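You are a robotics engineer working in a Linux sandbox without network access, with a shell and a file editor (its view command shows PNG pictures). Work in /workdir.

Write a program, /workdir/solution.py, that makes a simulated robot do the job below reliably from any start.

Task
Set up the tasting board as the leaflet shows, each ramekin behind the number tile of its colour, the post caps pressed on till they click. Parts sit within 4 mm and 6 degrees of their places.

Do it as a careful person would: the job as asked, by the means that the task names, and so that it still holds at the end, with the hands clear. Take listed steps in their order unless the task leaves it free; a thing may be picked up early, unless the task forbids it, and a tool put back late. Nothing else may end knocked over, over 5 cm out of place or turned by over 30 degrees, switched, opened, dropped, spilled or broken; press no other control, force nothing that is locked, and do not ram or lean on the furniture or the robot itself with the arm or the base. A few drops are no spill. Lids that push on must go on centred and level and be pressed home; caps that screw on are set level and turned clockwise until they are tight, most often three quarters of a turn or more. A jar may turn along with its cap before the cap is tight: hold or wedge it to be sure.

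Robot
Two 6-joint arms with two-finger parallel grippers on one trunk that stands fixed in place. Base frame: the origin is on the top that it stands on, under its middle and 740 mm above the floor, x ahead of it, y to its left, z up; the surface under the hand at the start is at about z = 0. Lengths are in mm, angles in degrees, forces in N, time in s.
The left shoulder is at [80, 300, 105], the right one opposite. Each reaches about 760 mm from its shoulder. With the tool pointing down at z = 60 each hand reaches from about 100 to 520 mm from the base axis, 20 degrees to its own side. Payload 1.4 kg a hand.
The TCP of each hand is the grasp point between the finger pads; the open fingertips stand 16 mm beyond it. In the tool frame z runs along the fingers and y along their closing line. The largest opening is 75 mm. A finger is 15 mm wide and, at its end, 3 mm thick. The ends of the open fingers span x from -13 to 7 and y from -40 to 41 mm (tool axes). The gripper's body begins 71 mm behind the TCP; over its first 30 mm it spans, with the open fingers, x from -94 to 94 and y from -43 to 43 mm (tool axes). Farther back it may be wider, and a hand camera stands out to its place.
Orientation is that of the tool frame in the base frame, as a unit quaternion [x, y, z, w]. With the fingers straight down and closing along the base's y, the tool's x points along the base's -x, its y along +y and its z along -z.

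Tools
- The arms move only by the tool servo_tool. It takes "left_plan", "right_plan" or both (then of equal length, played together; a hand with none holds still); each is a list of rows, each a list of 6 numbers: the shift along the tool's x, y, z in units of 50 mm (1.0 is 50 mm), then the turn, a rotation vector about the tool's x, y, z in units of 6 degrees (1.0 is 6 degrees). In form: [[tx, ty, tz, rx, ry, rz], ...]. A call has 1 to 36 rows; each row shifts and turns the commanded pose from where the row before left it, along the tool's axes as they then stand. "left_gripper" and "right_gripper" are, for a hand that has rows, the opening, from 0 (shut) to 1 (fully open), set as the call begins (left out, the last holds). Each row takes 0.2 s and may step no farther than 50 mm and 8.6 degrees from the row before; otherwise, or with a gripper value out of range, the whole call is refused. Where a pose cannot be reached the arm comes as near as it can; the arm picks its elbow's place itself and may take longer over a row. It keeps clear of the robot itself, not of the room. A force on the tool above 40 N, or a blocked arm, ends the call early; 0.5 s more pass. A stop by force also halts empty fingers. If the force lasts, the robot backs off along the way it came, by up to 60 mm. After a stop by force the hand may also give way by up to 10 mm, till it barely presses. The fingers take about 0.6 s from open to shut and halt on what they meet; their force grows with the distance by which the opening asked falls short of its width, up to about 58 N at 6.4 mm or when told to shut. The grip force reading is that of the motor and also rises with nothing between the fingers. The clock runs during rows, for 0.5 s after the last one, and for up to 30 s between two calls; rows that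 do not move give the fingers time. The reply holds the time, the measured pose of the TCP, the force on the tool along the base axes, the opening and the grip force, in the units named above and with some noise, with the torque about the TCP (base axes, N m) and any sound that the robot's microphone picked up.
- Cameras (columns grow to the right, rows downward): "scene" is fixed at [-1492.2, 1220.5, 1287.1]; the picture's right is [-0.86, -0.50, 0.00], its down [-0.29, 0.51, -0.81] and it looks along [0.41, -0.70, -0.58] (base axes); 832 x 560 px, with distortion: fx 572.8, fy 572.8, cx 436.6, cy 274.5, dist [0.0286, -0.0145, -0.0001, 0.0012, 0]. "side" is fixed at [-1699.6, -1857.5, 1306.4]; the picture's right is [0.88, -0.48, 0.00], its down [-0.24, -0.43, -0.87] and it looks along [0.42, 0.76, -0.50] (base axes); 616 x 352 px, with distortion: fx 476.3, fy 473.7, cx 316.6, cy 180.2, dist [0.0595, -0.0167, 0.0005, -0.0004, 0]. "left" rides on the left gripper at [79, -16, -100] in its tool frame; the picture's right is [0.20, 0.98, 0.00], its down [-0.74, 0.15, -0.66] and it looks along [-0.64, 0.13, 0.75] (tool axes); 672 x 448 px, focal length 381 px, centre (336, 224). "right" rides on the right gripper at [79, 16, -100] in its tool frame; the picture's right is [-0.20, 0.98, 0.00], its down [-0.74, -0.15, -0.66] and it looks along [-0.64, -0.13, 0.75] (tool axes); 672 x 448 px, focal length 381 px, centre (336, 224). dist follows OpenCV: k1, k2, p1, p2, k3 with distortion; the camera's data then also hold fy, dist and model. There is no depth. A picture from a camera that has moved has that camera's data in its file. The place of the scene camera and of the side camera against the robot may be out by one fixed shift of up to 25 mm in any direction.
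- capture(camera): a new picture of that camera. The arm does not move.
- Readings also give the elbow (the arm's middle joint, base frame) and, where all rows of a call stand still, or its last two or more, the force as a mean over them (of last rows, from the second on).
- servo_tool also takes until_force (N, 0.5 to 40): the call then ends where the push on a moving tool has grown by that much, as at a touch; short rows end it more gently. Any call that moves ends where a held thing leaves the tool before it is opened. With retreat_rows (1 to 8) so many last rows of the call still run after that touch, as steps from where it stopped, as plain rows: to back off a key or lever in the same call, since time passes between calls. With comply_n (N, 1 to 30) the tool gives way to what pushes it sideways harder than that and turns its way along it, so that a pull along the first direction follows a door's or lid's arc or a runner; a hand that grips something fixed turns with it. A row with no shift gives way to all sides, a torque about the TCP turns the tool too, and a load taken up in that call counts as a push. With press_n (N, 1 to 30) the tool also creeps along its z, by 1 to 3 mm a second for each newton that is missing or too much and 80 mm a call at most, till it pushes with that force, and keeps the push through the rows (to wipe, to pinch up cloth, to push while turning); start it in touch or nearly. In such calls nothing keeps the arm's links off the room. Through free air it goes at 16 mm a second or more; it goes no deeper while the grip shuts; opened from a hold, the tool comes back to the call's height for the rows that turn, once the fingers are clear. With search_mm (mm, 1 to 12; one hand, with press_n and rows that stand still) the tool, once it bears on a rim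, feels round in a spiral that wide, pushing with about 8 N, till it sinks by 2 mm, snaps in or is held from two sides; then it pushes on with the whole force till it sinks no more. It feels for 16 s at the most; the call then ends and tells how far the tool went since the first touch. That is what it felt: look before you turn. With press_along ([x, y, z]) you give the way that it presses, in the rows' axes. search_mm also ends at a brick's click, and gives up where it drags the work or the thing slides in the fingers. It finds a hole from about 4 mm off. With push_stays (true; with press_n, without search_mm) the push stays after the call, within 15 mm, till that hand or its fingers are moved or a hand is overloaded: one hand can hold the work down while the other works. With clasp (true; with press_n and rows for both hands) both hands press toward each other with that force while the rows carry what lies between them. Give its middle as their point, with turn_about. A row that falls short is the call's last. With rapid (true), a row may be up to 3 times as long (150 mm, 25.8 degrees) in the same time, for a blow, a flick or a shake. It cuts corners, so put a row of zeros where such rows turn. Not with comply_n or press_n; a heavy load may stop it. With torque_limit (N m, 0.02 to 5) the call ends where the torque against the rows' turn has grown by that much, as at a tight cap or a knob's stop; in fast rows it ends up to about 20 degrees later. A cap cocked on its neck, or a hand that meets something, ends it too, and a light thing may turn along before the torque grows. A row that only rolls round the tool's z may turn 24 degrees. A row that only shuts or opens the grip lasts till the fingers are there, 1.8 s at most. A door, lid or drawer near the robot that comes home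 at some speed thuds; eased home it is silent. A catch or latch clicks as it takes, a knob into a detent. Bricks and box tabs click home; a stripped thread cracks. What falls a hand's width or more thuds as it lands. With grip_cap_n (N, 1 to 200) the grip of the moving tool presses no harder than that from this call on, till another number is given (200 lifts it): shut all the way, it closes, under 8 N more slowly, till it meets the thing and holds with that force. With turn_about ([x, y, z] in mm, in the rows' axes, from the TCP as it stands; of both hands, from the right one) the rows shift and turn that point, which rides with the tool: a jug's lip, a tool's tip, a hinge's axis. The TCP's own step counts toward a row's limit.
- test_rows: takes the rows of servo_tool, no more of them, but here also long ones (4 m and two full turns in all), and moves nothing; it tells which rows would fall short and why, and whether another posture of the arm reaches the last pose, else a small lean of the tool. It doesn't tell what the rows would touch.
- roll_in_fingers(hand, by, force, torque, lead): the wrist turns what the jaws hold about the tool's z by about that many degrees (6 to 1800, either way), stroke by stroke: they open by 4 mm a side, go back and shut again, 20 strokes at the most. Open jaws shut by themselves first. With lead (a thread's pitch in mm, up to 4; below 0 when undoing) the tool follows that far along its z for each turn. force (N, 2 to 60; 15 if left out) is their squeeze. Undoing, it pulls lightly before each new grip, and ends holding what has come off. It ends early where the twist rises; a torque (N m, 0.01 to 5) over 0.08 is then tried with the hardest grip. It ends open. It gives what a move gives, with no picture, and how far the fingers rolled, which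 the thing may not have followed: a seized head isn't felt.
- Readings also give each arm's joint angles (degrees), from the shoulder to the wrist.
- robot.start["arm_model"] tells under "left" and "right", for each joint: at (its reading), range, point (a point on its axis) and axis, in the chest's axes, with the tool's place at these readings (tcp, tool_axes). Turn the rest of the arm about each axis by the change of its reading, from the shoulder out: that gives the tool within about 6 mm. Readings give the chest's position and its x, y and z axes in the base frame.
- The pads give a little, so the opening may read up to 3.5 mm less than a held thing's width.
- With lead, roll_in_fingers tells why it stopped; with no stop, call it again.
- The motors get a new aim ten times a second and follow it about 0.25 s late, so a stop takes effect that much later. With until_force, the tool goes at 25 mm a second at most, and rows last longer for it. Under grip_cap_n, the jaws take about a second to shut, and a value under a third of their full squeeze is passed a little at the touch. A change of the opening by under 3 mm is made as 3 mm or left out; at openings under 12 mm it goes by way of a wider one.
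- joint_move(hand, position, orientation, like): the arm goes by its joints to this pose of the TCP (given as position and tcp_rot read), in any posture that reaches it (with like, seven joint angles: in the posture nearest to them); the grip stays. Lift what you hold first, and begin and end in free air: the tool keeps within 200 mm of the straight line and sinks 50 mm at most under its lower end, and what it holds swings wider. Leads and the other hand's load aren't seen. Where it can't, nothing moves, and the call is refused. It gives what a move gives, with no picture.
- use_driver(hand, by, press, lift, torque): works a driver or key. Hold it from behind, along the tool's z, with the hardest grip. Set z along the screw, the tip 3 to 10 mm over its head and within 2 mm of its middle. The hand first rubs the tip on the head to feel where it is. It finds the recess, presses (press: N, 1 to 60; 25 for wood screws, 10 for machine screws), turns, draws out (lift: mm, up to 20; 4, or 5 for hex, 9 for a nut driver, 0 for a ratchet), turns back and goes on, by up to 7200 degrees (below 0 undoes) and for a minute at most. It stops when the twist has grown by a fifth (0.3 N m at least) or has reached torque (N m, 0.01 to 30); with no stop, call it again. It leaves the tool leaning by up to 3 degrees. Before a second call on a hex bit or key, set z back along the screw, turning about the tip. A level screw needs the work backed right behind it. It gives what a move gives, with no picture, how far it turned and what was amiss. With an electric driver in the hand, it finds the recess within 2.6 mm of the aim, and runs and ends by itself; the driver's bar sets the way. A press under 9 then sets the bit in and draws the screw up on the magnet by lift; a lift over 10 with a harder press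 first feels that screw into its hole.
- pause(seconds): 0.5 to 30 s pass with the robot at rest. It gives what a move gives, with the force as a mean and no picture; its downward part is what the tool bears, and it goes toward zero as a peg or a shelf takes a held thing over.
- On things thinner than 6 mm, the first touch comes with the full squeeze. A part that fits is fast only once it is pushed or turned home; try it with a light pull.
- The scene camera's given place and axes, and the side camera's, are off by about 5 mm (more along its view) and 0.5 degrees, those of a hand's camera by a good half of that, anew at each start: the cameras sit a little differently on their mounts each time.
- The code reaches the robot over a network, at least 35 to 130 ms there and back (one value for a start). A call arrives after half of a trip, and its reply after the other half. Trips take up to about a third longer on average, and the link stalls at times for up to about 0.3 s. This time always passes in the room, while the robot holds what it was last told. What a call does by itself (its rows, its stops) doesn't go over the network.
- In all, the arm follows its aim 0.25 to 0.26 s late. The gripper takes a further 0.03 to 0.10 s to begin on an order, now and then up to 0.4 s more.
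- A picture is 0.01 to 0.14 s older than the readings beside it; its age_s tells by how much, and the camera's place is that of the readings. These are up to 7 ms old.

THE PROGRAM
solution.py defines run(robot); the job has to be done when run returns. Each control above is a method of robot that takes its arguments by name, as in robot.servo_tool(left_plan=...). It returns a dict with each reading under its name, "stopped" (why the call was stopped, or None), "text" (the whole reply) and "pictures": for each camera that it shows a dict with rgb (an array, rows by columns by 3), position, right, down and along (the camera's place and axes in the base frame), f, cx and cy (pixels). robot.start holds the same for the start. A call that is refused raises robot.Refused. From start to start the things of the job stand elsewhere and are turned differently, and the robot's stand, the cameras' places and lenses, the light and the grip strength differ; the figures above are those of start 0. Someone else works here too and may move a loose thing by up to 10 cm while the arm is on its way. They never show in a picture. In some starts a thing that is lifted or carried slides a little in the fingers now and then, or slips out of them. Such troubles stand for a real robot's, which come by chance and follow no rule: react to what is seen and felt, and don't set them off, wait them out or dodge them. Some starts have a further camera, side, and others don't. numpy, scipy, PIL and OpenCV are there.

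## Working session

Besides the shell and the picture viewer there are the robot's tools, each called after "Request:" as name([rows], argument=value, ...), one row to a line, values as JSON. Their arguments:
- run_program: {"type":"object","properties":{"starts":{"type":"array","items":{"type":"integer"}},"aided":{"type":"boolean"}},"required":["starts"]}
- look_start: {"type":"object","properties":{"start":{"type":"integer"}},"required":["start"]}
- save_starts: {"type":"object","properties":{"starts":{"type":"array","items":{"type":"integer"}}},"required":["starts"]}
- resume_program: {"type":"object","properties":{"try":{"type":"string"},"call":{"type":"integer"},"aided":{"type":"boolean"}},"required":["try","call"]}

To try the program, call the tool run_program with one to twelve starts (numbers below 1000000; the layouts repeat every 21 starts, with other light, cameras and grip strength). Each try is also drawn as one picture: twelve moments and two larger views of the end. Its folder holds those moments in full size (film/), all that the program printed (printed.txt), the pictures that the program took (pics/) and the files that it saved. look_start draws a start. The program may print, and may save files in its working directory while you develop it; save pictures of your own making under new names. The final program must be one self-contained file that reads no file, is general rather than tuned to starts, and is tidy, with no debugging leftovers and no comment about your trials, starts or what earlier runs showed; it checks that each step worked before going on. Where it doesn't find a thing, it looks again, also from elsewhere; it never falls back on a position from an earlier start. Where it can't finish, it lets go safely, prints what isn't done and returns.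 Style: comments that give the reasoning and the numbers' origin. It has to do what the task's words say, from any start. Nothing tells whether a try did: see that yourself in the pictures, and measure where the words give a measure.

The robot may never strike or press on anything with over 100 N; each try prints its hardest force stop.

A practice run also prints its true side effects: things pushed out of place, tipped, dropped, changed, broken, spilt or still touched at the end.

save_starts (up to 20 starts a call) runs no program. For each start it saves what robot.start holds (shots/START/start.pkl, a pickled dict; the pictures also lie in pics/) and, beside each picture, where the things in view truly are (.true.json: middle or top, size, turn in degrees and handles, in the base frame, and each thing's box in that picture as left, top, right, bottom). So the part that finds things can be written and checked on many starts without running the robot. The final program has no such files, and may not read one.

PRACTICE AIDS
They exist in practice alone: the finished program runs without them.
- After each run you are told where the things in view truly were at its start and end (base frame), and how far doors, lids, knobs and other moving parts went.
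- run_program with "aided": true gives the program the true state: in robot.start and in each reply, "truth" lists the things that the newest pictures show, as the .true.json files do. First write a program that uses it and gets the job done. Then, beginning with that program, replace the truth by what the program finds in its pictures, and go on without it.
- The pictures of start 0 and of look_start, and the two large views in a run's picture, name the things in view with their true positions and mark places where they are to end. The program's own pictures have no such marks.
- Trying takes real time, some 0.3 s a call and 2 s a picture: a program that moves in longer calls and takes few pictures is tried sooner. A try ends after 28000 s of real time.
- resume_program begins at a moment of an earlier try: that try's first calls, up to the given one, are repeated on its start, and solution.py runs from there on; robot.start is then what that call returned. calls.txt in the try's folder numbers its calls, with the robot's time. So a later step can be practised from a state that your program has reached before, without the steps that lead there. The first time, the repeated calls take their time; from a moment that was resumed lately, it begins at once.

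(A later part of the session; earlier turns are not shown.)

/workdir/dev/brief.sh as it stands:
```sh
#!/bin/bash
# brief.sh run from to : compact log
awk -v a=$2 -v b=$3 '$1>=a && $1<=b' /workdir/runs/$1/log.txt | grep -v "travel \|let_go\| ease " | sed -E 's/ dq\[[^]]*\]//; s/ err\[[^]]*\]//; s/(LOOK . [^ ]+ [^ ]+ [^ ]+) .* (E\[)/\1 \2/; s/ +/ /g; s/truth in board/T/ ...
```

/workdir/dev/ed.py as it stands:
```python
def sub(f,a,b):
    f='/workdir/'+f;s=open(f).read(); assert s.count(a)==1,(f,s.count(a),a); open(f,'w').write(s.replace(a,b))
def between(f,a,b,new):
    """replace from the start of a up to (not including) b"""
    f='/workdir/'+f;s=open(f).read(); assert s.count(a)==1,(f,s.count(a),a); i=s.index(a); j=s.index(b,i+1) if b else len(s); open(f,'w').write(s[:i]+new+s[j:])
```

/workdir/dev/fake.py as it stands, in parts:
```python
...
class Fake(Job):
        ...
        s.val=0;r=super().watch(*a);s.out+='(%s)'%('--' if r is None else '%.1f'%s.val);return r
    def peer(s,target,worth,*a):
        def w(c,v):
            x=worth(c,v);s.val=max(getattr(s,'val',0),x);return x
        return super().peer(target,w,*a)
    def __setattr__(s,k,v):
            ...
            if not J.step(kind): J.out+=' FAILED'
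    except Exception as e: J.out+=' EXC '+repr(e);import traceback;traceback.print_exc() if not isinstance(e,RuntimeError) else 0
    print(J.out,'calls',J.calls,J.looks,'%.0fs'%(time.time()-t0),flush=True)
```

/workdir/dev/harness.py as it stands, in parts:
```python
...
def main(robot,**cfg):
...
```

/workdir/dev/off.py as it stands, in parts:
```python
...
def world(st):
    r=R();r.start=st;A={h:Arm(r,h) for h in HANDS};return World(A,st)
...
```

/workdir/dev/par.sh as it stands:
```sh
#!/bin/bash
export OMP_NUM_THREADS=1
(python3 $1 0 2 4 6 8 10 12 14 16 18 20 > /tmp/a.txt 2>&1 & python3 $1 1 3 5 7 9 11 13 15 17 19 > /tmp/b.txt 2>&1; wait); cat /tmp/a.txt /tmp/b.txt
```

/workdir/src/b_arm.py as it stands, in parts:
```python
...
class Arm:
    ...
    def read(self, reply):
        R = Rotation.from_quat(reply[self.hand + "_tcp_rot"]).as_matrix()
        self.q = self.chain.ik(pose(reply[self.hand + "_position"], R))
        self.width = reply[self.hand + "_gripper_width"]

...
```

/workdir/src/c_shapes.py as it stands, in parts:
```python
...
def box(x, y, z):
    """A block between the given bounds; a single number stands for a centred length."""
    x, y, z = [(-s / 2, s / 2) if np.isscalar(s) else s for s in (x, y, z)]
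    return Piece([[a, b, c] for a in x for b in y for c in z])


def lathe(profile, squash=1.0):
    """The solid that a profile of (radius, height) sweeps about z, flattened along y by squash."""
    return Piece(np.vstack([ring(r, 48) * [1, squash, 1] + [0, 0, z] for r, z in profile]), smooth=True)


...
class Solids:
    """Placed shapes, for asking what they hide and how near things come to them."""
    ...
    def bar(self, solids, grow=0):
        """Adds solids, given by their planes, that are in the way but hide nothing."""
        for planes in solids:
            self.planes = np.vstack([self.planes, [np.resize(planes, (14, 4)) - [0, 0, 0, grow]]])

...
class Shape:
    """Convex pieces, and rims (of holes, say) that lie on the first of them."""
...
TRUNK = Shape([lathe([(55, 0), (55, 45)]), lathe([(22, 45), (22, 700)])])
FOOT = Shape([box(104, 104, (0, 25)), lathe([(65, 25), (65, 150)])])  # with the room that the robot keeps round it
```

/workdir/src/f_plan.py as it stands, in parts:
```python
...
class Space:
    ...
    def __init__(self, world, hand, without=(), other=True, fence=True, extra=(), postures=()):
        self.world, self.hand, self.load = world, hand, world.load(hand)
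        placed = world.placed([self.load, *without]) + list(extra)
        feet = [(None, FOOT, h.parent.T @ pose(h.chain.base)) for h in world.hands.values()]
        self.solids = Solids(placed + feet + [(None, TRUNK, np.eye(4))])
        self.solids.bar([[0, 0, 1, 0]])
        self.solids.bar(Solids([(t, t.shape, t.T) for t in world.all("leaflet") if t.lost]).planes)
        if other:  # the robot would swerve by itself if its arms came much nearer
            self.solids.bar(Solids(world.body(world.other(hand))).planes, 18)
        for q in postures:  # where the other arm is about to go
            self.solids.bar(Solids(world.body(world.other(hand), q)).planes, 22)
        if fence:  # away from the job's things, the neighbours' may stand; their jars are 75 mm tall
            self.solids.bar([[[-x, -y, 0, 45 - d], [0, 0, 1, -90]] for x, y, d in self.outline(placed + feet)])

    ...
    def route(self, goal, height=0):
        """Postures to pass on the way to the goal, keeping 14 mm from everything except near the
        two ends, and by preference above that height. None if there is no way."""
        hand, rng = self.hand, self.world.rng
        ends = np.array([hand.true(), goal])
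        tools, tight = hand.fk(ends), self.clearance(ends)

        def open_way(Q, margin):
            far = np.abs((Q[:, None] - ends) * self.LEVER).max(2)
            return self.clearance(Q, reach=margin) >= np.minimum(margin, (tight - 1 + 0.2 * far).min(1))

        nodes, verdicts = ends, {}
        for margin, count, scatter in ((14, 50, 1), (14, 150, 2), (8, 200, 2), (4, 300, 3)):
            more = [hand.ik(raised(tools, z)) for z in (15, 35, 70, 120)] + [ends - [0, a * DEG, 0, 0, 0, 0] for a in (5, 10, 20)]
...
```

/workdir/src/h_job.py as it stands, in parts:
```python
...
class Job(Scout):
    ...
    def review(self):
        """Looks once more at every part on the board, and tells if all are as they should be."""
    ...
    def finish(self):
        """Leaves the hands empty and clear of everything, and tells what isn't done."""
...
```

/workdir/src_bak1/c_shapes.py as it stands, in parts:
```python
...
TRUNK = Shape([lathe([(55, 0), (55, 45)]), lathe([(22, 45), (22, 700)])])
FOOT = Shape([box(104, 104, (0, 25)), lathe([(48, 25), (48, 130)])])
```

```bash
cd /workdir/dev; python3 - <<'E'
from ed import *
sub('dev/fake.py','def peer(s,target,worth,*a):','def peer(s,target,worth,*a,**k):')
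sub('dev/fake.py','super().peer(target,w,*a)','super().peer(target,w,*a,**k)')
sub('dev/fake.py',"    except Exception as e:","        J.out+=' rev%s'%J.review();J.finish()\n    except Exception as e:")
E
cat > build.py <<'E'
"""concatenates src into one self-contained file"""
import glob,re,sys
HEAD=open('/workdir/src/head.txt').read()
body=[]
for f in sorted(glob.glob('/workdir/src/?_*.py')):
    s=''.join(l for l in open(f) if not re.match(r'(import|from) \S+',l))
    body.append(s.strip('\n'))
open(sys.argv[1] if sys.argv[1:] else '/workdir/solution.py','w').write(HEAD+'\n'+'\n\n\n'.join(body)+'\n')
E
cat > ../src/head.txt <<'E'
"""Sets up the tasting board in the leaflet's order: ramekins, posts, rail, caps, spoons, tiles.

The holes leave about half a millimetre of play, while the arms' readings are off by degrees. So
everything is measured with the two hand cameras, by fitting each thing's known edges to their
pictures, and one Kalman filter ties those fits to the arms' errors. While one hand puts a part in,
the other watches from the side.
"""
from collections import Counter
from copy import copy
from functools import cached_property
from heapq import heappop, heappush

import cv2
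import numpy as np
from scipy.sparse.csgraph import shortest_path
from scipy.optimize import linear_sum_assignment
from scipy.spatial import ConvexHull
from scipy.spatial.transform import Rotation
E
cat > stub.py <<'E'
import sys; sys.path[:0]=['/workdir/dev','/workdir/src']
import harness
def run(robot): harness.main(robot)
E
./par.sh fake.py | grep -v "is set up"
```

```text
0 Lra11 Lra11 Lra18 Lra30 Rpo17(0.4) Rpo11 Lpo41(0.3) Lra36(0.3) Lca14(0.2) Rca29(0.2) Rsp40(0.2)(0.2) Rsp44(0.2)(0.2) Rsp55(0.2)(0.2) Lsp39(0.1)(0.1) Rsp55(0.2)(0.2) Lti10(0.2) Rti10(0.2) Lti10(0.2) Lti15(0.3) revTrue calls 356 154 19s
2 Lra12 Lra24 Lra29 Lra42 Rpo12(0.4) Rpo42(0.4) Rra24(0.3) Rca9(0.2) Lca24(0.2) Rsp29(0.2)(0.2) Rsp29(0.2)(0.2) Rsp40(0.2)(0.2) Rsp55(0.2)(0.2) Lti9(0.2) Rti9(0.2) Rti9(0.3) Rti9(0.2) revTrue calls 320 140 13s
Not in place: tile x 4 (no way is found to get every tile to its place).
4 Lra11 Lra11 Lra11 Lra29 Lpo17(0.3) Lpo23(0.1) Rra36(0.3) Lca14(0.2) Lca24(0.2) Lsp30(0.2)(0.3) Lsp35(0.2)(0.2) Lsp45(0.2)(0.2) Lsp60(0.2)(0.2) !!no way is found to get every tile to its place !!no way is found to get every tile to its place !!no way is found to get every tile to its place !!no way is found to get every tile to its place !!no way is found to get every tile to its place !!no way is found to get every tile to its place !!no way is found to get every tile to its place !!no way is found to get every tile to its place !!no way is found to get every tile to its place !!no way is found to get every tile to its place !!no way is found to get every tile to its place FAILED revTrue calls 245 108 12s
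Not in place: spoon x 4 (no way is found to get every spoon to its place).
6 Lra12 Lra12 Lra29 Lra29 Rpo11(0.3) Lpo29(0.4) Rra29(0.4) Lca24(0.2) Rca34(0.2) !!no way is found to get every spoon to its place !!no way is found to get every spoon to its place !!no way is found to get every spoon to its place !!no way is found to get every spoon to its place !!no way is found to get every spoon to its place !!no way is found to get every spoon to its place !!no way is found to get every spoon to its place !!no way is found to get every spoon to its place !!no way is found to get every spoon to its place !!no way is found to get every spoon to its place !!no way is found to get every spoon to its place FAILED Lti9(0.3) Lti9(0.4) Lti9(0.3) Rti9(0.2) revTrue calls 237 100 60s
8 Lra11 Lra12 Lra12 Lra11 Rpo12(0.4) Lpo30(0.4) Lra17(0.4) Lca9(0.3) Rca15(0.2) Rsp35(0.2)(0.2) Lsp65(0.2)(0.2) Rsp40(0.2)(0.2) Rsp30(0.2)(0.2) Lti10(0.2) Rti10(0.2) Lti10(0.3) Rti10(0.3) revTrue calls 323 140 22s
10 Lra12 Lra11 Lra23 Lra35 Rpo12(0.3) Lpo54(0.3) Rra36(0.4) Lca19(0.2) Rca29(0.2) Rsp30(0.2)(0.2) Rsp35(0.2)(0.2) Rsp45(0.2)(0.2) Rsp60(0.2)(0.2) Lti10(0.2) Rti10(0.2) Rti9(0.3) Rti14(0.2) revTrue calls 323 140 16s
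12 Lra11 Lra11 Lra11 Lra24 Rpo11(0.4) Lpo54(0.1) Rra30(0.4) Lca14(0.2) Rca24(0.2) Rsp30(0.2)(0.2) Rsp40(0.2)(0.2) Rsp50(0.2)(0.2) Lsp40(0.2)(0.1) Rsp50(0.2)(0.2) Rti9(0.2) Lti9(0.2) Rti9(0.2) Rti14(0.2) revTrue calls 342 149 20s
Not in place: cap x 2 (no way is found to get every cap to its place).
14 Lra11 Lra11 Lra11 Lra24 Rpo24(0.4) Lpo42(0.2) Lra24(0.3) !!no way is found to get every cap to its place !!no way is found to get every cap to its place !!no way is found to get every cap to its place !!no way is found to get every cap to its place !!no way is found to get every cap to its place !!no way is found to get every cap to its place !!no way is found to get every cap to its place !!no way is found to get every cap to its place !!no way is found to get every cap to its place !!no way is found to get every cap to its place !!no way is found to get every cap to its place FAILED Rsp40(0.2)(0.2) Rsp44(0.2)(0.2) Rsp55(0.2)(0.2) Lsp40(0.1)(0.1) Rsp55(0.2)(0.2) Rti10(0.2) Lti10(0.2) Rti15(0.2) Lti10(0.2) revTrue calls 300 133 21s
16 Lra11 Lra11 Lra23 Lra30 Rpo24(0.4) Lpo48(0.2) Lra30(0.3) Lca14(0.3) Rca29(0.2) Rsp15(0.3) Rsp40(0.1)(0.2) Rsp45(0.2)(0.2) Lsp65(0.2)(0.2) Rsp55(0.2)(0.2) Rti10(0.2) Rti15(0.4) Lti10(0.2) Rti15(0.2) revTrue calls 339 147 18s
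18 Lra12 Lra11 Lra11 Lra18 Rpo17(0.4) Lpo41(0.2) Lra17(0.3) Lca10(0.3) Lca39(0.2) Rsp35(0.2)(0.2) Rsp40(0.2)(0.2) Rsp50(0.2)(0.2) Rsp60(0.2)(0.2) Rti10(0.3) Rti10(0.4) Lti9(0.2) Lti9(0.3) revTrue calls 322 140 21s
20 Lra11 Lra11 Lra17 Lra29 Rpo17(0.4) Rpo47(0.3) Lra36(0.4) Lca14(0.2) Rca19(0.2) Rsp35(0.2)(0.2) Rsp40(0.2)(0.2) Rsp45(0.2)(0.2) Rsp60(0.2)(0.2) Rti9(0.3) Lti9(0.2) Rti9(0.3) Lti14(0.3) revTrue calls 319 140 19s
1 Lra17 Lra18 Lra23 Lra35 Rpo12(0.4) Rpo48(0.4) Rra30(0.4) Lca24(0.2) Rca29(0.3) Rsp35(0.2)(0.2) Rsp40(0.2)(0.2) Rsp49(0.2)(0.2) Lsp44(0.1)(0.1) Rsp50(0.2)(0.2) Lti10(0.2) Lti10(0.2) Rti10(0.2) Lti15(0.2) revTrue calls 343 149 24s
3 Lra11 Lra17 Lra18 Lra48 Lpo30(0.3) Rpo24(0.2) Rra36(0.2) Lca24(0.2) Lca39(0.2) Rsp15(0.3) Lsp50(0.2)(0.2) Lsp55(0.2)(0.2) Lsp59(0.2)(0.2) Rsp49(0.1)(0.1) Lti10(0.2) Lti10(0.4) Lti10(0.2) Lti15(0.3) revTrue calls 337 147 17s
5 Lra12 Lra11 Lra12 Lra24 Rpo11(0.1) Lpo47(0.2) Rra30(0.4) Lca9(0.2) Rca19(0.2) Rsp29(0.2)(0.2) Rsp39(0.2)(0.2) Rsp49(0.2)(0.2) Lsp34(0.1)(0.1) Rsp49(0.2)(0.2) Lti10(0.2) Lti10(0.3) Rti10(0.2) Lti15(0.2) revTrue calls 344 149 23s
7 Lra11 Lra12 Lra11 Lra17 Rpo12(0.4) Rpo36(0.4) Lra18(0.3) Lca9(0.2) Rca19(0.2) Rsp29(0.2)(0.2) Rsp34(0.2)(0.2) Rsp39(0.2)(0.2) Rsp54(0.2)(0.2) Lti10(0.2) Rti10(0.2) Lti10(0.3) Rti10(0.3) revTrue calls 320 140 27s
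9 Lra11 Lra12 Lra12 Lra24 Rpo24(0.4) Rpo12 Lpo36(0.2) Lra29(0.3) Lca10(0.2) Rca24(0.2) Rsp40(0.2)(0.2) Rsp50(0.2)(0.2) Rsp60(0.2)(0.2) Lsp35(0.1)(0.1) Rsp60(0.2)(0.2) Rti10(0.3) Rti10(0.2) Lti10(0.2) Rti20(0.2) revTrue calls 355 154 27s
11 Lra11 Lra12 Lra18 Lra29 Rpo17(0.4) Lpo53(0.3) Lra30(0.4) Lca14(0.2) Rca19(0.2) Rsp40(0.2)(0.2) Rsp44(0.2)(0.2) Rsp54(0.1)(0.2) Lsp39(0.1)(0.1) Rsp54(0.2)(0.2) Lti10(0.2) Rti10(0.2) Lti10(0.2) Lti15(0.2) revTrue calls 342 149 22s
13 Lra11 Lra11 Lra18 Lra30 Rpo17(0.3) Lpo48(0.2) Lra30(0.3) Lca14(0.2) Rca20(0.2) Rsp45(0.2)(0.2) Rsp35(0.2)(0.2) Rsp50(0.2)(0.2) Rsp59(0.2)(0.2) Rti10(0.2) Rti10(0.4) Lti10(0.2) Rti10(0.2) revTrue calls 321 140 17s
15 Lra12 Lra11 Lra17 Lra29 Rpo18(0.4) Lpo48(0.3) Lra35(0.4) Rca19(0.2) Lca19(0.2) Rsp35(0.2)(0.2) Rsp45(0.2)(0.2) Rsp54(0.2)(0.2) Lsp39(0.1)(0.1) Rsp55(0.2)(0.2) Rti10(0.2) Lti10(0.2) Rti10(0.2) Rti15(0.2) revTrue calls 343 149 18s
17 Lra18 Lra24 Lra24 Lra29 Rpo18(0.2) Lpo30(0.1) Rra35(0.3) Lca34(0.2) Lca45(0.2) Lsp45(0.2)(0.2) Lsp49(0.2)(0.2) Lsp59(0.2)(0.2) Rsp44(0.1)(0.2) Lti10(0.2) Lti10(0.2) Lti15(0.4) Lti15(0.4) revTrue calls 320 140 16s
19 Lra12 Lra17 Lra29 Lra24 Rpo18(0.4) Rpo54(0.3) Lra29(0.4) Lca14(0.2) Rca19(0.2) Rsp34(0.2)(0.2) Rsp40(0.2)(0.2) Rsp50(0.2)(0.2) Rsp59(0.2)(0.2) Rti9(0.2) Rti14(0.4) Lti9(0.2) Rti9(0.2) revTrue calls 320 140 19s
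```

```bash
cd /workdir/dev; python3 - <<'E'
from ed import *
sub('src/c_shapes.py','FOOT = Shape([box(104, 104, (0, 25)), lathe([(65, 25), (65, 150)])])  # with the room that the robot keeps round it','FOOT = Shape([box(104, 104, (0, 25)), lathe([(48, 25), (48, 130)])])')
f='src/f_plan.py'
sub(f,"        feet = [(None, FOOT","        self.feet = feet = [(None, FOOT")
sub(f,"""        hand, rng = self.hand, self.world.rng
        bearing =""","""        hand, rng = self.hand, self.world.rng
        self.solids.bar(Solids(self.feet).planes, 18)  # nearer than that, the robot may hold the arm back
        bearing =""")
E
OMP_NUM_THREADS=1 python3 fake.py 4 6 14 | cut -c1-400; cp stub.py ../solution.py
```

```text
The tasting board is set up.
4 Lra11 Lra11 Lra11 Lra29 Lpo17(0.3) Lpo23(0.1) Rra36(0.3) Lca14(0.2) Lca24(0.2) Lsp30(0.2)(0.2) Lsp35(0.2)(0.2) Lsp45(0.2)(0.2) Lsp60(0.2)(0.2) Lti9(0.3) Lti9(0.3) Lti9(0.4) Lti0(0.3) revTrue calls 316 140 14s
The tasting board is set up.
6 Lra12 Lra12 Lra29 Lra29 Rpo11(0.3) Lpo29(0.4) Rra29(0.4) Lca24(0.2) Rca34(0.2) Rsp35(0.2)(0.2) Rsp45(0.2)(0.2) Lsp50(0.2)(0.1) Rsp45(0.2)(0.2) Rsp60(0.1)(0.2) Lti9(0.2) Lti10(0.3) Lti10(0.2) Rti9(0.2) revTrue calls 341 149 20s
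The tasting board is set up.
14 Lra11 Lra11 Lra11 Lra24 Rpo24(0.4) Lpo42(0.2) Lra24(0.3) Rca34(0.2) Lca9(0.2) Rsp40(0.2)(0.2) Rsp44(0.2)(0.2) Rsp55(0.2)(0.2) Lsp40(0.1)(0.1) Rsp55(0.2)(0.2) Rti10(0.2) Lti10(0.2) Rti15(0.2) Lti10(0.2) revTrue calls 341 149 21s
```

Request:
run_program(starts=[7,0,3,4], aided=true)

```text
start 7: the program ran to its end; ended at 1446 s after 752 calls; force stops 0; side effects: none; picture: runs/015_start7/film.png
truly, at the start (base frame, mm): tasting board middle [334.0, -21.0, 12.0], turned -92.0 degrees; tasting ramekin middle [390.0, 204.0, 17.0], turned -92.0 degrees; number tile middle [210.0, 0.0, 23.0], turned -98.0 degrees; tasting spoon middle [339.0, -400.0, 70.0], turned -86.0 degrees; tasting ramekin middle [301.0, 211.0, 17.0], turned -94.0 degrees; number tile middle [190.0, -143.0, 23.0], turned -98.0 degrees; tasting spoon middle [399.0, -395.0, 70.0], turned -86.0 degrees; tasting ramekin middle [434.0, 309.0, 17.0], turned -66.0 degrees; number tile middle [220.0, 71.0, 23.0], turned -98.0 degrees; tasting spoon middle [459.0, -391.0, 70.0], turned -86.0 degrees; tasting ramekin middle [285.0, 300.0, 17.0], turned -85.0 degrees; number tile middle [200.0, -71.0, 23.0], turned -98.0 degrees; tasting spoon middle [519.0, -386.0, 70.0], turned -86.0 degrees; rail post middle [335.0, -293.0, 49.0], turned -96.0 degrees; rail post middle [406.0, -301.0, 49.0], turned -96.0 degrees; spoon rail middle [108.0, -41.0, 6.0], turned 95.0 degrees
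truly, at the end (base frame, mm): tasting board middle [334.0, -21.0, 12.0], turned -92.0 degrees; tasting ramekin middle [332.0, 94.0, 33.0], turned -110.0 degrees; number tile middle [210.0, 0.0, 23.0], turned -98.0 degrees; tasting spoon middle [340.0, -400.0, 70.0], turned -85.0 degrees; tasting ramekin middle [329.0, 17.0, 33.0], turned -127.0 degrees; number tile middle [190.0, -143.0, 23.0], turned -98.0 degrees; tasting spoon middle [398.0, -396.0, 70.0], turned -90.0 degrees; tasting ramekin middle [327.0, -58.0, 33.0], turned -119.0 degrees; tasting spoon middle [160.0, -273.0, 4.0], turned -102.0 degrees; tasting ramekin middle [324.0, -135.0, 33.0], turned -147.0 degrees; number tile middle [200.0, -71.0, 23.0], turned -98.0 degrees; tasting spoon middle [519.0, -388.0, 70.0], turned -85.0 degrees; rail post middle [380.0, -179.0, 53.0], turned -92.0 degrees; rail post middle [392.0, 133.0, 53.0], turned -2.0 degrees; spoon rail middle [386.0, -23.0, 80.0], turned 88.0 degrees; post cap middle [380.0, -179.0, 95.0], turned -60.0 degrees
Not in place: spoon x 4, tile x 4 (the spoon doesn't go all the way down).

start 0: the program ran to its end; ended at 2070 s after 1036 calls; force stops 0; side effects: none; picture: runs/015_start0/film.png
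truly, at the start (base frame, mm): tasting board middle [449.0, 32.0, 12.0], turned -82.0 degrees; tasting ramekin middle [483.0, 275.0, 17.0], turned -99.0 degrees; number tile middle [250.0, 114.0, 23.0], turned -98.0 degrees; tasting spoon middle [441.0, -375.0, 70.0], turned -59.0 degrees; tasting ramekin middle [398.0, 273.0, 17.0], turned -71.0 degrees; number tile middle [229.0, -28.0, 23.0], turned -98.0 degrees; tasting spoon middle [493.0, -345.0, 70.0], turned -59.0 degrees; tasting ramekin middle [460.0, 357.0, 17.0], turned -81.0 degrees; number tile middle [260.0, 185.0, 23.0], turned -98.0 degrees; tasting spoon middle [544.0, -314.0, 70.0], turned -59.0 degrees; tasting ramekin middle [333.0, 373.0, 17.0], turned -88.0 degrees; number tile middle [239.0, 43.0, 23.0], turned -98.0 degrees; tasting spoon middle [596.0, -284.0, 70.0], turned -59.0 degrees; rail post middle [441.0, -183.0, 49.0], turned -87.0 degrees; rail post middle [512.0, -179.0, 49.0], turned -87.0 degrees; spoon rail middle [343.0, 16.0, 6.0], turned -84.0 degrees
truly, at the end (base frame, mm): tasting board middle [449.0, 32.0, 12.0], turned -82.0 degrees; tasting ramekin middle [428.0, 144.0, 33.0], turned -122.0 degrees; number tile middle [250.0, 114.0, 23.0], turned -98.0 degrees; tasting spoon middle [441.0, -375.0, 70.0], turned 4.0 degrees; tasting ramekin middle [437.0, 68.0, 33.0], turned -108.0 degrees; number tile middle [229.0, -28.0, 23.0], turned -98.0 degrees; tasting spoon middle [492.0, -345.0, 70.0], turned -57.0 degrees; tasting ramekin middle [448.0, -6.0, 33.0], turned -119.0 degrees; number tile middle [260.0, 185.0, 23.0], turned -98.0 degrees; tasting spoon middle [544.0, -314.0, 70.0], turned -59.0 degrees; tasting ramekin middle [459.0, -82.0, 33.0], turned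 -140.0 degrees; number tile middle [239.0, 43.0, 23.0], turned -98.0 degrees; tasting spoon middle [596.0, -284.0, 70.0], turned -59.0 degrees; rail post middle [479.0, 194.0, 53.0], turned 7.0 degrees; rail post middle [521.0, -116.0, 53.0], turned -82.0 degrees; spoon rail middle [500.0, 39.0, 80.0], turned -82.0 degrees
Not in place: spoon x 4, tile x 4 (the spoon can't be found).

start 3: the program ran to its end; ended at 870 s after 426 calls; force stops 0; side effects: none; picture: runs/015_start3/film.png
truly, at the start (base frame, mm): tasting board middle [471.0, 95.0, 12.0], turned -100.0 degrees; tasting ramekin middle [560.0, 329.0, 17.0], turned -100.0 degrees; number tile middle [330.0, 118.0, 23.0], turned -106.0 degrees; tasting spoon middle [293.0, -181.0, 70.0], turned -98.0 degrees; tasting ramekin middle [327.0, 297.0, 17.0], turned -133.0 degrees; number tile middle [290.0, -20.0, 23.0], turned -106.0 degrees; tasting spoon middle [352.0, -190.0, 70.0], turned -98.0 degrees; tasting ramekin middle [684.0, 395.0, 17.0], turned -110.0 degrees; number tile middle [350.0, 187.0, 23.0], turned -106.0 degrees; tasting spoon middle [412.0, -198.0, 70.0], turned -98.0 degrees; tasting ramekin middle [463.0, 431.0, 17.0], turned -66.0 degrees; number tile middle [310.0, 49.0, 23.0], turned -106.0 degrees; tasting spoon middle [471.0, -206.0, 70.0], turned -98.0 degrees; rail post middle [372.0, -100.0, 49.0], turned -104.0 degrees; rail post middle [442.0, -117.0, 49.0], turned -104.0 degrees; spoon rail middle [221.0, 81.0, 6.0], turned 72.0 degrees
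truly, at the end (base frame, mm): tasting board middle [471.0, 95.0, 12.0], turned -100.0 degrees; tasting ramekin middle [485.0, 209.0, 33.0], turned -109.0 degrees; number tile middle [330.0, 118.0, 23.0], turned -106.0 degrees; tasting spoon middle [293.0, -181.0, 70.0], turned -98.0 degrees; tasting ramekin middle [471.0, 135.0, 33.0], turned -167.0 degrees; number tile middle [290.0, -20.0, 23.0], turned -106.0 degrees; tasting spoon middle [352.0, -190.0, 70.0], turned -98.0 degrees; tasting ramekin middle [459.0, 60.0, 33.0], turned 166.0 degrees; number tile middle [350.0, 187.0, 23.0], turned -106.0 degrees; tasting spoon middle [412.0, -198.0, 70.0], turned -98.0 degrees; tasting ramekin middle [447.0, -17.0, 33.0], turned -121.0 degrees; number tile middle [310.0, 49.0, 23.0], turned -106.0 degrees; tasting spoon middle [471.0, -206.0, 70.0], turned -98.0 degrees; rail post middle [549.0, 240.0, 53.0], turned -100.0 degrees; rail post middle [496.0, -68.0, 53.0], turned -100.0 degrees; spoon rail middle [523.0, 86.0, 80.0], turned 80.0 degrees
Not in place: spoon x 4, tile x 4 (no way is found to get every spoon to its place).

start 4: the program ran to its end; ended at 1099 s after 563 calls; force stops 0; side effects: none; picture: runs/015_start4/film.png
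truly, at the start (base frame, mm): tasting board middle [441.0, 168.0, 12.0], turned -98.0 degrees; tasting ramekin middle [504.0, 416.0, 17.0], turned -103.0 degrees; number tile middle [231.0, 251.0, 23.0], turned -83.0 degrees; tasting spoon middle [273.0, -109.0, 70.0], turned -128.0 degrees; tasting ramekin middle [411.0, 420.0, 17.0], turned -112.0 degrees; number tile middle [249.0, 108.0, 23.0], turned -83.0 degrees; tasting spoon middle [320.0, -147.0, 70.0], turned -128.0 degrees; tasting ramekin middle [589.0, 499.0, 17.0], turned -107.0 degrees; number tile middle [222.0, 323.0, 23.0], turned -83.0 degrees; tasting spoon middle [367.0, -184.0, 70.0], turned -128.0 degrees; tasting ramekin middle [438.0, 517.0, 17.0], turned -91.0 degrees; number tile middle [240.0, 180.0, 23.0], turned -83.0 degrees; tasting spoon middle [414.0, -221.0, 70.0], turned -128.0 degrees; rail post middle [339.0, -41.0, 49.0], turned -91.0 degrees; rail post middle [411.0, -42.0, 49.0], turned -91.0 degrees; spoon rail middle [334.0, 192.0, 6.0], turned -97.0 degrees
truly, at the end (base frame, mm): tasting board middle [441.0, 168.0, 12.0], turned -98.0 degrees; tasting ramekin middle [450.0, 282.0, 33.0], turned -126.0 degrees; number tile middle [231.0, 251.0, 23.0], turned -83.0 degrees; tasting spoon middle [321.0, 298.0, 4.0], turned 39.0 degrees; tasting ramekin middle [439.0, 206.0, 33.0], turned -140.0 degrees; number tile middle [249.0, 108.0, 23.0], turned -83.0 degrees; tasting spoon middle [438.0, 228.0, 54.0], turned 74.0 degrees; tasting ramekin middle [431.0, 131.0, 33.0], turned -147.0 degrees; number tile middle [222.0, 323.0, 23.0], turned -83.0 degrees; tasting spoon middle [367.0, -184.0, 70.0], turned -128.0 degrees; tasting ramekin middle [421.0, 55.0,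 33.0], turned -158.0 degrees; number tile middle [240.0, 180.0, 23.0], turned -83.0 degrees; tasting spoon middle [414.0, -221.0, 70.0], turned -128.0 degrees; rail post middle [513.0, 316.0, 53.0], turned -8.0 degrees; rail post middle [472.0, 6.0, 53.0], turned -98.0 degrees; spoon rail middle [493.0, 161.0, 80.0], turned -98.0 degrees
Not in place: spoon x 3, tile x 4 (no way is found to get every spoon to its place).
```

```bash
cd /workdir; cat > dev/summ.py <<'E'
import sys,re,glob
def summ(d):
    out='';end=''
    for l in open(d+'/log.txt'):
        w=l.split()
        if len(w)<2: continue
        if w[1]=='take': out+=' %s:%s%s%s'%(w[0],w[2][0].upper(),w[3][:3],re.search(r'p(\d+)\)',l).group(1))
        elif w[1]=='put': out+='>'
        elif w[1]=='peck' and w[2]=='->': out+='+' if w[3]=='True' else '.'
        elif w[1]=='MISHAP': out+=' !%s[%s]'%(w[0],' '.join(w[2:]).replace('the ','').replace('; commanded pose is now measured one','')[-48:])
        elif w[1] in('seek','regain','set_down','unload','finish'): out+=' '+w[1]+(':'+w[2][:7] if w[1] in('seek','regain') else '')
        elif w[1]=='review' and len(w)>3: out+=' review:'+w[3]
        elif w[1]=='TEXT':
            m=re.search(r"heard: ([^']*)",l)
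            if m: out+='(%s)'%m.group(1)
            elif 'left the tool' not in l: out+=' TEXT@'+w[0]
        elif w[1]=='END': end=' '.join(w[2:])
        elif w[1]=='Traceback': out+=' TB@'+w[0]
    print(d.split('/')[-1],end,out)
for a in sys.argv[1:]:
    for d in sorted(glob.glob('/workdir/runs/'+a+'*')): summ(d)
E
python3 dev/summ.py 015
```

```text
015_start0 t=2070 real=3154 wait=3066 pics=186  30:Lram12>.+ 58:Lram11>+ 84:Lram17>+ 110:Lram29>....+ 158:Rpos17>.................. !320[post doesn't go in] unload>......+ 387:Rpos11> 408:Lpos42>.+ 451:Lrai36>+ !476[rail doesn't go all way down] unload>+ 501:Lcap14>+(snap) 536:Rcap34>+(snap) 569:Rspo40>++ !608[spoon doesn't go all way down] unload>++ !639[spoon doesn't go all way down] unload>++ !668[spoon doesn't go all way down] unload>+ 689:Rspo40>++ !729[spoon doesn't go all way down] unload>.++ !760[spoon doesn't go all way down] unload>++ !786[spoon doesn't go all way down] unload>+ 812:Rspo35>+.+ !856[spoon doesn't go all way down] unload>++ !890[spoon doesn't go all way down] unload>.......+..+ !986[spoon doesn't go all way down] unload>. !1011[pped in row 9 (right hand): held thing left tool] seek:spoon !1034[spoon can't be found] finish
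015_start3 t=870 real=1191 wait=1074 pics=81  30:Lram11>+ 54:Lram17>.+ 84:Lram17>+ 109:Lram47>....+ 156:Lpos30>.+ 195:Rpos24>+ 225:Rrai35>......+ 311:Lcap24>......+(snap) 384:Lcap39>+(snap) !424[no way is found to get every spoon to its place] !424[no way is found to get every spoon to its place] !424[no way is found to get every spoon to its place] !424[no way is found to get every spoon to its place] !424[no way is found to get every spoon to its place] !424[no way is found to get every spoon to its place] !424[no way is found to get every spoon to its place] !424[no way is found to get every spoon to its place] !424[no way is found to get every spoon to its place] !424[no way is found to get every spoon to its place] !424[no way is found to get every spoon to its place] finish
015_start4 t=1099 real=1424 wait=1358 pics=116  30:Lram11>.+ 64:Lram12>+ 89:Lram11>+ 117:Lram29>+ 146:Lpos18>.+ 181:Lpos24>.+ 220:Rrai35> !234[pped in row 8 (right hand): held thing left tool] seek:rail 237:Lrai35>+ !268[rail doesn't go all way down] unload>+ 289:Lcap14>+(snap) 322:Lcap24>+(snap) 357:Lspo29> !375[opped in row 7 (left hand): held thing left tool] unload regain:spoon>++ 408:Lspo34>......++ !483[spoon doesn't go all way down] unload>.......+ !548[pped in row 12 (left hand): held thing left tool] seek:spoon !559[no way is found to get every spoon to its place] regain:spoon seek:spoon !561[no way is found to get every spoon to its place] !561[no way is found to get every spoon to its place] !561[no way is found to get every spoon to its place] !561[no way is found to get every spoon to its place] !561[no way is found to get every spoon to its place] !561[no way is found to get every spoon to its place] !561[no way is found to get every spoon to its place] finish
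015_start7 t=1446 real=2022 wait=1934 pics=163  30:Lram11>+ 55:Lram11>+ 77:Lram12>+ 105:Lram18>+ 134:Rpos12>..+ 178:Rpos35>....+ 238:Lrai17>+ 267:Lcap9>+(snap) 303:Rcap19>+(snap) 334:Rspo30>++ !372[spoon doesn't go all way down] unload>++ !397[spoon doesn't go all way down] unload>++ !417[spoon doesn't go all way down] unload>+ 441:Rspo30>..++ !482[spoon doesn't go all way down] unload>++ !509[spoon doesn't go all way down] unload>++ !531[spoon doesn't go all way down] unload>+ 553:Rspo29>+...+ !599[spoon doesn't go all way down] unload>++ !627[spoon doesn't go all way down] unload>++ !654[spoon doesn't go all way down] unload>+ 671:Rspo30>.++ !716[spoon doesn't go all way down] unload>++ !743[spoon doesn't go all way down] finish set_down
```

```bash
cd /workdir; dev/brief.sh 015_start7 343 373 150; dev/brief.sh 015_start4 357 408 150 | grep -v follow
```

```text
343 r follow n1 F [-1 1 -2] 
344 r grip (0, 60) -> 22.0 F [-1 1 0] 
345 r follow n3 F [-6 3 -5] 
346 put right spoon at[114. 52. 12.]
347 r follow n3 F [1 0 0] E[1.68 -2.52 84.63 | -0.22 -0.35 0.44]
348 LOOK r spoonS:62/64 spoon:48/54 spoon:40/46 E[0.28 -0.94 84.70 | 0.82 0.25 1.55] sig[1.55 0.58 0.45]
348 T [115.36 49.06 162. ] yaw 3.0 est [114.58 50.13 162.17]
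349 r follow n1 F [1 1 0] E[-1.68 0.34 79.38 | 0.76 0.62 0.03]
350 LOOK r spoonS:64/65 spoon:46/52 spoon:39/52 E[-1.31 0.20 79.57 | 0.86 0.67 0.44] sig[1.45 0.5 0.51]
350 T [113.32 49.99 157. ] yaw 1.0 est [113.46 51.22 157.04]
350 watch right spoon at[114. 52. 12.] 74
351 l follow n1 F [-6 3 -4] E[-1.31 0.20 79.57 | 0.86 0.67 0.44]
352 LOOK l rail:86/89 board:55/60 ramekin3:46/56 E[-1.40 -1.20 79.32 | -0.49 0.96 0.22] sig[0.26 0.35 0.25]
352 T [113.32 49.99 157. ] yaw 1.0 est [113.69 51.36 156.78]
353 r follow n1 F [1 1 0] E[-0.75 0.34 81.21 | 1.16 0.63 -0.08]
353 peck right spoon at[114. 52. 12.] 74
354 r follow n1 F [2 0 0] E[0.65 0.51 81.21 | 1.16 0.48 0.05]
355 r follow n1 F [2 1 0] E[0.76 0.37 81.09 | 1.05 0.48 -0.07]
356 r follow n1 F [-1 -1 -3] E[-1.05 0.19 81.06 | 0.99 0.80 0.22]
357 r follow n1 F [ 1 1 -2] E[0.47 -0.29 80.79 | 0.96 0.58 0.06]
358 r follow n1 F [ 0 -1 1] E[0.09 -1.39 70.04 | -0.64 -0.52 0.16]
358 peck -> True
359 r follow n4 F [3 1 1] E[-0.95 -0.52 16.81 | 0.25 0.22 0.02]
360 LOOK r rail:84/86 spoonS:64/64 cap:57/60 E[-1.02 1.61 16.30 | 1.58 0.31 0.42] sig[1.07 0.34 0.26]
360 T [113.29 50.98 94. ] yaw 1.0 est [113.34 51.81 93.75]
360 watch right spoon at[114. 52. 12.] 12
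361 l follow n5 F [ 0 -1 0] E[-1.02 1.61 16.30 | 1.58 0.31 0.42]
362 LOOK l board:103/104 tile0:83/89 ramekin1:65/88 E[-1.12 0.68 16.14 | 0.88 0.36 0.49] sig[0.26 0.28 0.2 ]
362 T [113.29 50.98 94. ] yaw 1.0 est [113.3 51.68 93.61]
362 peck right spoon at[114. 52. 12.] 12
363 r follow n1 F [ 1 1 -1] E[-0.39 1.34 15.96 | 0.93 0.32 0.08]
364 r follow n1 F [2 1 0] E[-1.10 1.01 16.03 | 0.93 0.32 0.12]
365 r follow n1 F [0 0 0] E[0.47 0.14 15.77 | 0.80 -0.00 0.03]
366 r follow n1 F [2 0 1] E[-1.01 -0.36 15.67 | 0.75 0.32 -0.15]
367 r follow n1 F [-1 -3 1] E[-0.73 -1.54 6.95 | -0.37 -0.52 -0.03]
367 peck -> True
368 r follow n1 F [4 5 5] E[0.95 0.55 3.37 | 0.44 0.11 -0.37]
369 r push 4 F [1 0 7] E[0.30 -0.26 2.57 | 0.41 0.03 0.00]
370 r push 9 F [ 0 1 12] E[-0.07 -1.03 1.84 | 0.39 -0.08 0.15]
372 LOOK r rail:87/87 spoonS:63/66 postS:52/63 E[-0.31 -0.81 3.51 | 0.38 0.24 0.01] sig[1.02 0.3 0.23]
372 T [114.32 50.02 81. ] yaw 1.0 est [113.96 50.75 80.99]
372 TROUBLE the spoon doesn't go all the way down
372 MISHAP the spoon doesn't go all the way down
372 unload right spoon
373 r follow n6 F [-7 -4 -8] 
357 LOOK l rail:83/87 cap:70/80~ board:41/45 E[0.21 0.08 1.24 | -0.33 -1.18 0.00] sig[0.49 0.32 0.38]
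357 ==== PLAN cap t=681 real=898 wait=854 pics=76
357 ==== PLAN spoon t=681 real=898 wait=854 pics=76
357 take left spoon grip(w24 p29)
357 make_room right
360 l grip (39,) -> 38.8 F [-1 2 -4] 
361 LOOK l spoon:54/83 board:46/66 postS:54/59 cap:51/51 rail:42/49 post:42/49 spoonS:29/45 spoon:28/42 ramekin3:36/38 spoon:9/30! spoon:12/27! 
364 LOOK l spoon:59/95 postS:79/86 board:40/69 cap:54/54 spoon:32/52 post:48/53 rail:38/43 spoonS:31/41 spoon:9/32! spoon:18/22 ramekin3:15/18 
366 l grip (0, 60) -> 21.8 F [-1 3 1] 
368 put left spoon at[-114. 52. 12.]
370 LOOK l cap:15/15 spoon:71/79~ E[10.82 11.16 82.62 | 2.98 -2.19 -2.45] sig[2.2 0.58 0.61]
370 T [-123.22 43.27 160. ] yaw -5.0 est [-122.25 44.19 159.96]
374 LOOK l spoon:70/80 E[0.34 0.83 82.11 | 0.53 -0.11 -1.11] sig[2.12 1.19 1.23]
374 T [-113.3 51.73 160. ] yaw -4.0 est [-114.21 51.77 159.59]
374 watch left spoon at[-114. 52. 12.] 74
375 TEXT stopped in row 7 (left hand): the held thing left the tool; the commanded pose is now the measured one ['stopped in row 7 (left hand): the he
375 TROUBLE the right arm stopped: stopped in row 7 (left hand): the held thing left the tool; the commanded pose is now the measured one
375 MISHAP the right arm stopped: stopped in row 7 (left hand): the held thing left the tool; the commanded pose is now the measured one
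375 unload left spoon
377 regain spoon
377 inspect spoon stand
379 LOOK r spoonS:94/102 board:71/79 postS:77/79 spoon:55/71 spoon:49/62~ spoon:45/57~ ramekin3:49/56 tileS:32/44 tile1:32/38 rail:8/13! 
379 inspect -> 0.9223227752639517
379 inspect spoon
381 LOOK r board:89/96 postS:75/81 spoonS:75/77 ramekin3:50/70 spoon:53/68 spoon:38/67 rail:46/62 spoon:40/44 post:30/37 cap:16/16 
381 inspect -> 0.7854868443103737
381 put left spoon at[-114. 52. 12.]
383 LOOK l spoon:0/81! E[-0.88 2.97 88.04 | -0.16 -0.15 -0.15] sig[4.61 1.22 1.38]
383 T [-112.03 -136.92 4. ] yaw 137.0 est [-112.95 48.85 165.52]
387 LOOK l cap:22/22 spoon:0/81! E[-1.40 0.32 72.26 | 0.21 0.09 -0.22] sig[5.11 0.9 1.32]
387 T [-112.03 -136.92 4. ] yaw 137.0 est [-112.69 51.93 149.74]
387 watch left spoon at[-114. 52. 12.] 74
389 LOOK r rail:103/107 ramekin0:36/53 ramekin1:48/51 E[-1.19 3.11 72.05 | -0.04 -0.08 0.23] sig[0.42 0.82 1.14]
389 T [-112.03 -136.92 4. ] yaw 137.0 est [-112.71 48.83 149.53]
390 peck left spoon at[-114. 52. 12.] 74
392 peck -> True
394 LOOK l rail:76/78 cap:56/60 spoon:3/81! E[0.20 -1.70 16.53 | -0.19 -0.06 0.04] sig[2.42 0.77 1.17]
394 T [-112.03 -136.92 4. ] yaw 137.0 est [-114.14 53.48 94. ]
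394 watch left spoon at[-114. 52. 12.] 12
396 LOOK r rail:92/96 ramekin0:36/53 ramekin1:46/51 E[0.20 -1.62 16.54 | -0.21 -0.06 0.04] sig[2.42 0.77 1.17]
396 T [-112.03 -136.92 4. ] yaw 137.0 est [-114.14 53.38 94.02]
396 peck left spoon at[-114. 52. 12.] 12
400 peck -> True
402 l push 4 F [-2 0 1] E[-0.41 10.49 -14.85 | 3.04 0.22 0.17]
404 LOOK l rail:83/85 cap:58/59 post:37/47 E[-1.34 11.39 -14.78 | 3.23 0.31 -0.05] sig[3.29 0.67 1.27]
404 T [-112.03 -136.92 4. ] yaw 137.0 est [-113.01 44.29 62.59]
406 l grip (39,) -> 39.1 F [-3 0 -2] E[-0.00 0.00 -0.00 | 0.00 -0.00 -0.00]
408 LOOK l rail:76/79 spoon:1/63! cap:58/59 E[-0.00 0.00 -0.00 | -0.00 -0.00 0.00] sig[0.2 0.2 0.05]
408 T [-112.03 -136.92 4. ] yaw 137.0 est [-114. 52. 77.48]
408 ==== PLAN spoon t=777 real=972 wait=924 pics=89
408 take left spoon grip(w24 p34)
408 make_room right
```

```bash
cd /workdir; dev/brief.sh 015_start0 158 225 150 | grep -v "peck right"
```

```text
158 LOOK l post:89/105 ramekin3:73/87 board:81/82 E[0.05 0.85 0.04 | -0.08 0.02 -0.00] sig[0.14 0.11 0.05]
158 T [113.29 -5.82 33. ] yaw -59.0 est [113.62 -5.21 33.09]
158 ==== PLAN ramekin t=317 real=384 wait=351 pics=38
158 ==== PLAN post t=317 real=384 wait=351 pics=38
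158 take right post grip(w20 p17)
158 make_room left
159 l follow n3 F [-1 -1 -1] 
160 r follow n5 F [3 0 0] 
161 r grip (35,) -> 34.5 F [6 1 3] 
162 LOOK r post:76/83 spoonS:75/77 spoon:52/69 board:63/66 spoon:35/43 postS:29/36 
163 r follow n1 F [-6 -3 -4] 
164 r follow n4 F [2 0 0] 
165 LOOK r post:88/109 board:89/100 post:79/93(s16) spoonS:71/71 spoon:39/49 postS:35/43 ramekin3:32/38 spoon:27/29 
166 r follow n1 F [5 1 2] 
167 r follow n1 F [2 0 1] 
168 r follow n1 F [-2 -2 -1] 
169 r grip (0, 60) -> 19.1 F [-2 -1 0] 
170 r follow n2 F [-1 0 -5] 
171 put right post at[156. 52. 10.]
172 r follow n3 F [5 2 2] E[5.67 3.92 30.95 | -0.09 -0.51 -0.49]
173 LOOK r board:85/86 postS:74/80 spoonS:62/62 E[4.57 3.77 30.54 | 0.73 1.26 0.11] sig[0.22 0.12 0.2 ]
173 T [152.05 54.37 84. ] yaw 0.0 est [152.78 57.52 83.43]
174 r follow n1 F [3 1 0] E[5.21 2.33 17.75 | 0.53 -1.24 0.13]
175 r follow n1 F [7 3 2] E[-1.28 -0.03 14.70 | 0.23 0.12 -0.17]
176 r follow n1 F [4 1 0] E[4.53 0.79 21.74 | 0.41 -1.83 -0.10]
177 LOOK r postS:71/83 board:82/84 spoonS:65/65 E[5.68 -0.59 21.18 | 0.38 -1.73 -0.12] sig[0.24 0.11 0.19]
177 T [156.01 53.81 75. ] yaw -1.0 est [156.88 56.39 74.06]
177 watch right post at[156. 52. 10.] 14
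178 l follow n3 F [ 7 -3 3] E[5.68 -0.59 21.18 | 0.38 -1.73 -0.12]
179 LOOK l board:121/121 tile1:62/95 rail:64/81 E[4.91 -0.56 21.73 | 0.34 -2.01 -0.03] sig[0.17 0.1 0.1 ]
179 T [156.01 53.81 75. ] yaw -1.0 est [156.81 55.4 74.6 ]
180 r follow n1 F [-9 -5 -4] E[-0.48 -1.29 23.24 | 0.30 -1.03 -0.24]
181 r follow n1 F [-2 -1 -2] E[1.04 0.73 16.56 | 0.09 -0.14 -0.07]
182 r follow n1 F [-4 -2 -3] E[-0.74 0.20 16.48 | -0.19 0.17 0.16]
183 r follow n1 F [-6 -4 -3] E[-0.98 -0.19 16.44 | -0.32 0.14 0.03]
184 r follow n1 F [-4 -1 -2] E[-0.49 -0.06 16.56 | -0.40 0.07 -0.10]
185 r follow n1 F [-6 -4 -4] E[2.02 0.72 16.97 | -0.27 -0.47 -0.03]
186 r follow n1 F [-5 -4 0] E[1.40 0.59 12.39 | -0.40 -0.01 0.03]
186 peck -> False
187 r follow n1 F [10 5 4] E[2.57 0.14 14.39 | -0.29 -0.21 -0.11]
188 r follow n1 F [8 4 3] E[0.87 0.76 22.55 | -0.00 -1.16 0.01]
189 r follow n1 F [-2 -2 -2] E[-0.07 2.16 21.18 | 0.55 -0.87 0.17]
190 r follow n1 F [-3 -1 -1] E[0.24 0.71 21.55 | 0.17 -1.01 0.05]
191 r follow n1 F [-1 0 0] E[1.94 0.61 21.83 | 0.23 -1.24 0.06]
192 r follow n1 F [-8 -4 -4] E[1.97 0.10 21.64 | 0.16 -1.23 -0.07]
193 r follow n1 F [0 0 0] E[-0.88 -0.43 21.46 | -0.01 -0.70 0.20]
194 r follow n1 F [-13 -6 0] E[-1.99 -0.84 12.39 | -0.28 0.38 0.10]
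194 peck -> False
195 r follow n1 F [-1 -1 -2] E[-1.20 -0.70 15.41 | -0.14 0.00 0.12]
196 r follow n1 F [0 0 0] E[0.52 -0.51 15.34 | 0.03 -0.20 0.03]
197 r follow n1 F [-2 -1 -2] E[0.52 -0.20 15.33 | 0.15 -0.22 0.04]
198 r follow n1 F [-6 -4 -3] E[0.63 -0.59 15.18 | 0.15 -0.23 0.03]
199 r follow n1 F [-1 1 -2] E[1.94 1.32 16.32 | 0.64 -0.40 -0.14]
200 r follow n1 F [-6 -2 2] E[0.85 2.00 12.56 | 0.55 0.01 -0.14]
200 peck -> False
201 r follow n1 F [6 3 1] E[2.64 1.98 17.99 | 0.70 -0.64 -0.10]
202 LOOK r postS:70/83 board:76/80 spoonS:62/62 E[1.99 3.68 17.21 | 0.49 -0.25 0.16] sig[0.23 0.11 0.17]
202 T [151.63 51.4 71. ] yaw -1.0 est [152.69 53.8 70.11]
202 watch right post at[156. 52. 10.] 14
203 l follow n1 F [-3 1 -1] E[1.99 3.68 17.21 | 0.49 -0.25 0.16]
204 LOOK l board:111/113 tile1:74/96 post:61/82 E[1.26 3.71 17.74 | 0.47 -0.46 0.19] sig[0.16 0.1 0.1 ]
204 T [151.63 51.4 71. ] yaw -1.0 est [152.64 52.91 70.64]
205 r follow n1 F [-4 -2 -3] E[-1.90 -1.65 17.58 | -0.96 -0.01 0.00]
206 r follow n1 F [ 0 1 -2] E[2.19 -0.20 18.65 | -0.55 -0.75 -0.06]
207 r follow n1 F [-4 -3 -4] E[1.84 1.00 18.56 | -0.32 -0.68 -0.03]
208 r follow n1 F [-1 0 -1] E[2.32 0.34 20.29 | -0.58 -0.86 -0.03]
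209 r follow n1 F [-9 -4 0] E[1.67 0.58 12.30 | -0.84 -0.03 0.14]
209 peck -> False
210 r follow n1 F [-7 -3 -2] E[3.62 1.09 22.72 | -0.44 -1.27 0.01]
211 r follow n1 F [-2 -2 -2] E[6.46 2.00 22.36 | 0.29 -1.67 0.05]
212 r follow n1 F [2 1 0] E[2.08 1.44 20.42 | 0.06 -0.76 0.08]
213 r follow n1 F [-6 -3 -2] E[2.26 1.47 23.09 | -0.05 -0.83 0.33]
214 r follow n1 F [-8 -4 -4] E[2.18 1.74 23.28 | -0.04 -0.83 0.33]
215 r follow n1 F [1 0 0] E[2.02 -0.44 23.37 | -0.47 -0.77 0.04]
216 r follow n1 F [-9 -4 -5] E[1.32 1.09 23.63 | -0.12 -0.70 0.29]
217 r follow n1 F [-11 -6 0] E[-0.03 -0.43 11.31 | -0.46 0.75 0.12]
217 peck -> False
218 r follow n1 F [1 1 0] E[1.50 -0.60 18.39 | -0.33 0.00 0.19]
219 r follow n1 F [-4 -2 -3] E[0.86 1.06 18.56 | 0.18 0.10 0.23]
220 r follow n1 F [4 2 2] E[2.54 1.40 20.63 | 0.26 -0.29 0.28]
221 r follow n1 F [-3 -1 -2] E[-1.73 0.86 19.77 | 0.21 0.65 0.44]
222 r follow n1 F [-8 -4 -3] E[-0.30 1.11 20.12 | 0.30 0.31 0.36]
223 r follow n1 F [-11 -5 -1] E[-0.84 1.64 11.94 | 0.08 1.18 0.41]
223 peck -> False
224 r follow n1 F [-2 1 0] E[1.39 1.68 19.16 | 0.30 0.39 0.46]
225 LOOK r postS:73/84 board:75/79 spoonS:61/61 E[1.10 3.51 18.62 | 0.25 0.74 0.75] sig[0.22 0.11 0.17]
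225 T [151.63 51.4 72. ] yaw 0.0 est [152.68 53.65 71.52]
225 watch right post at[156. 52. 10.] 14
```

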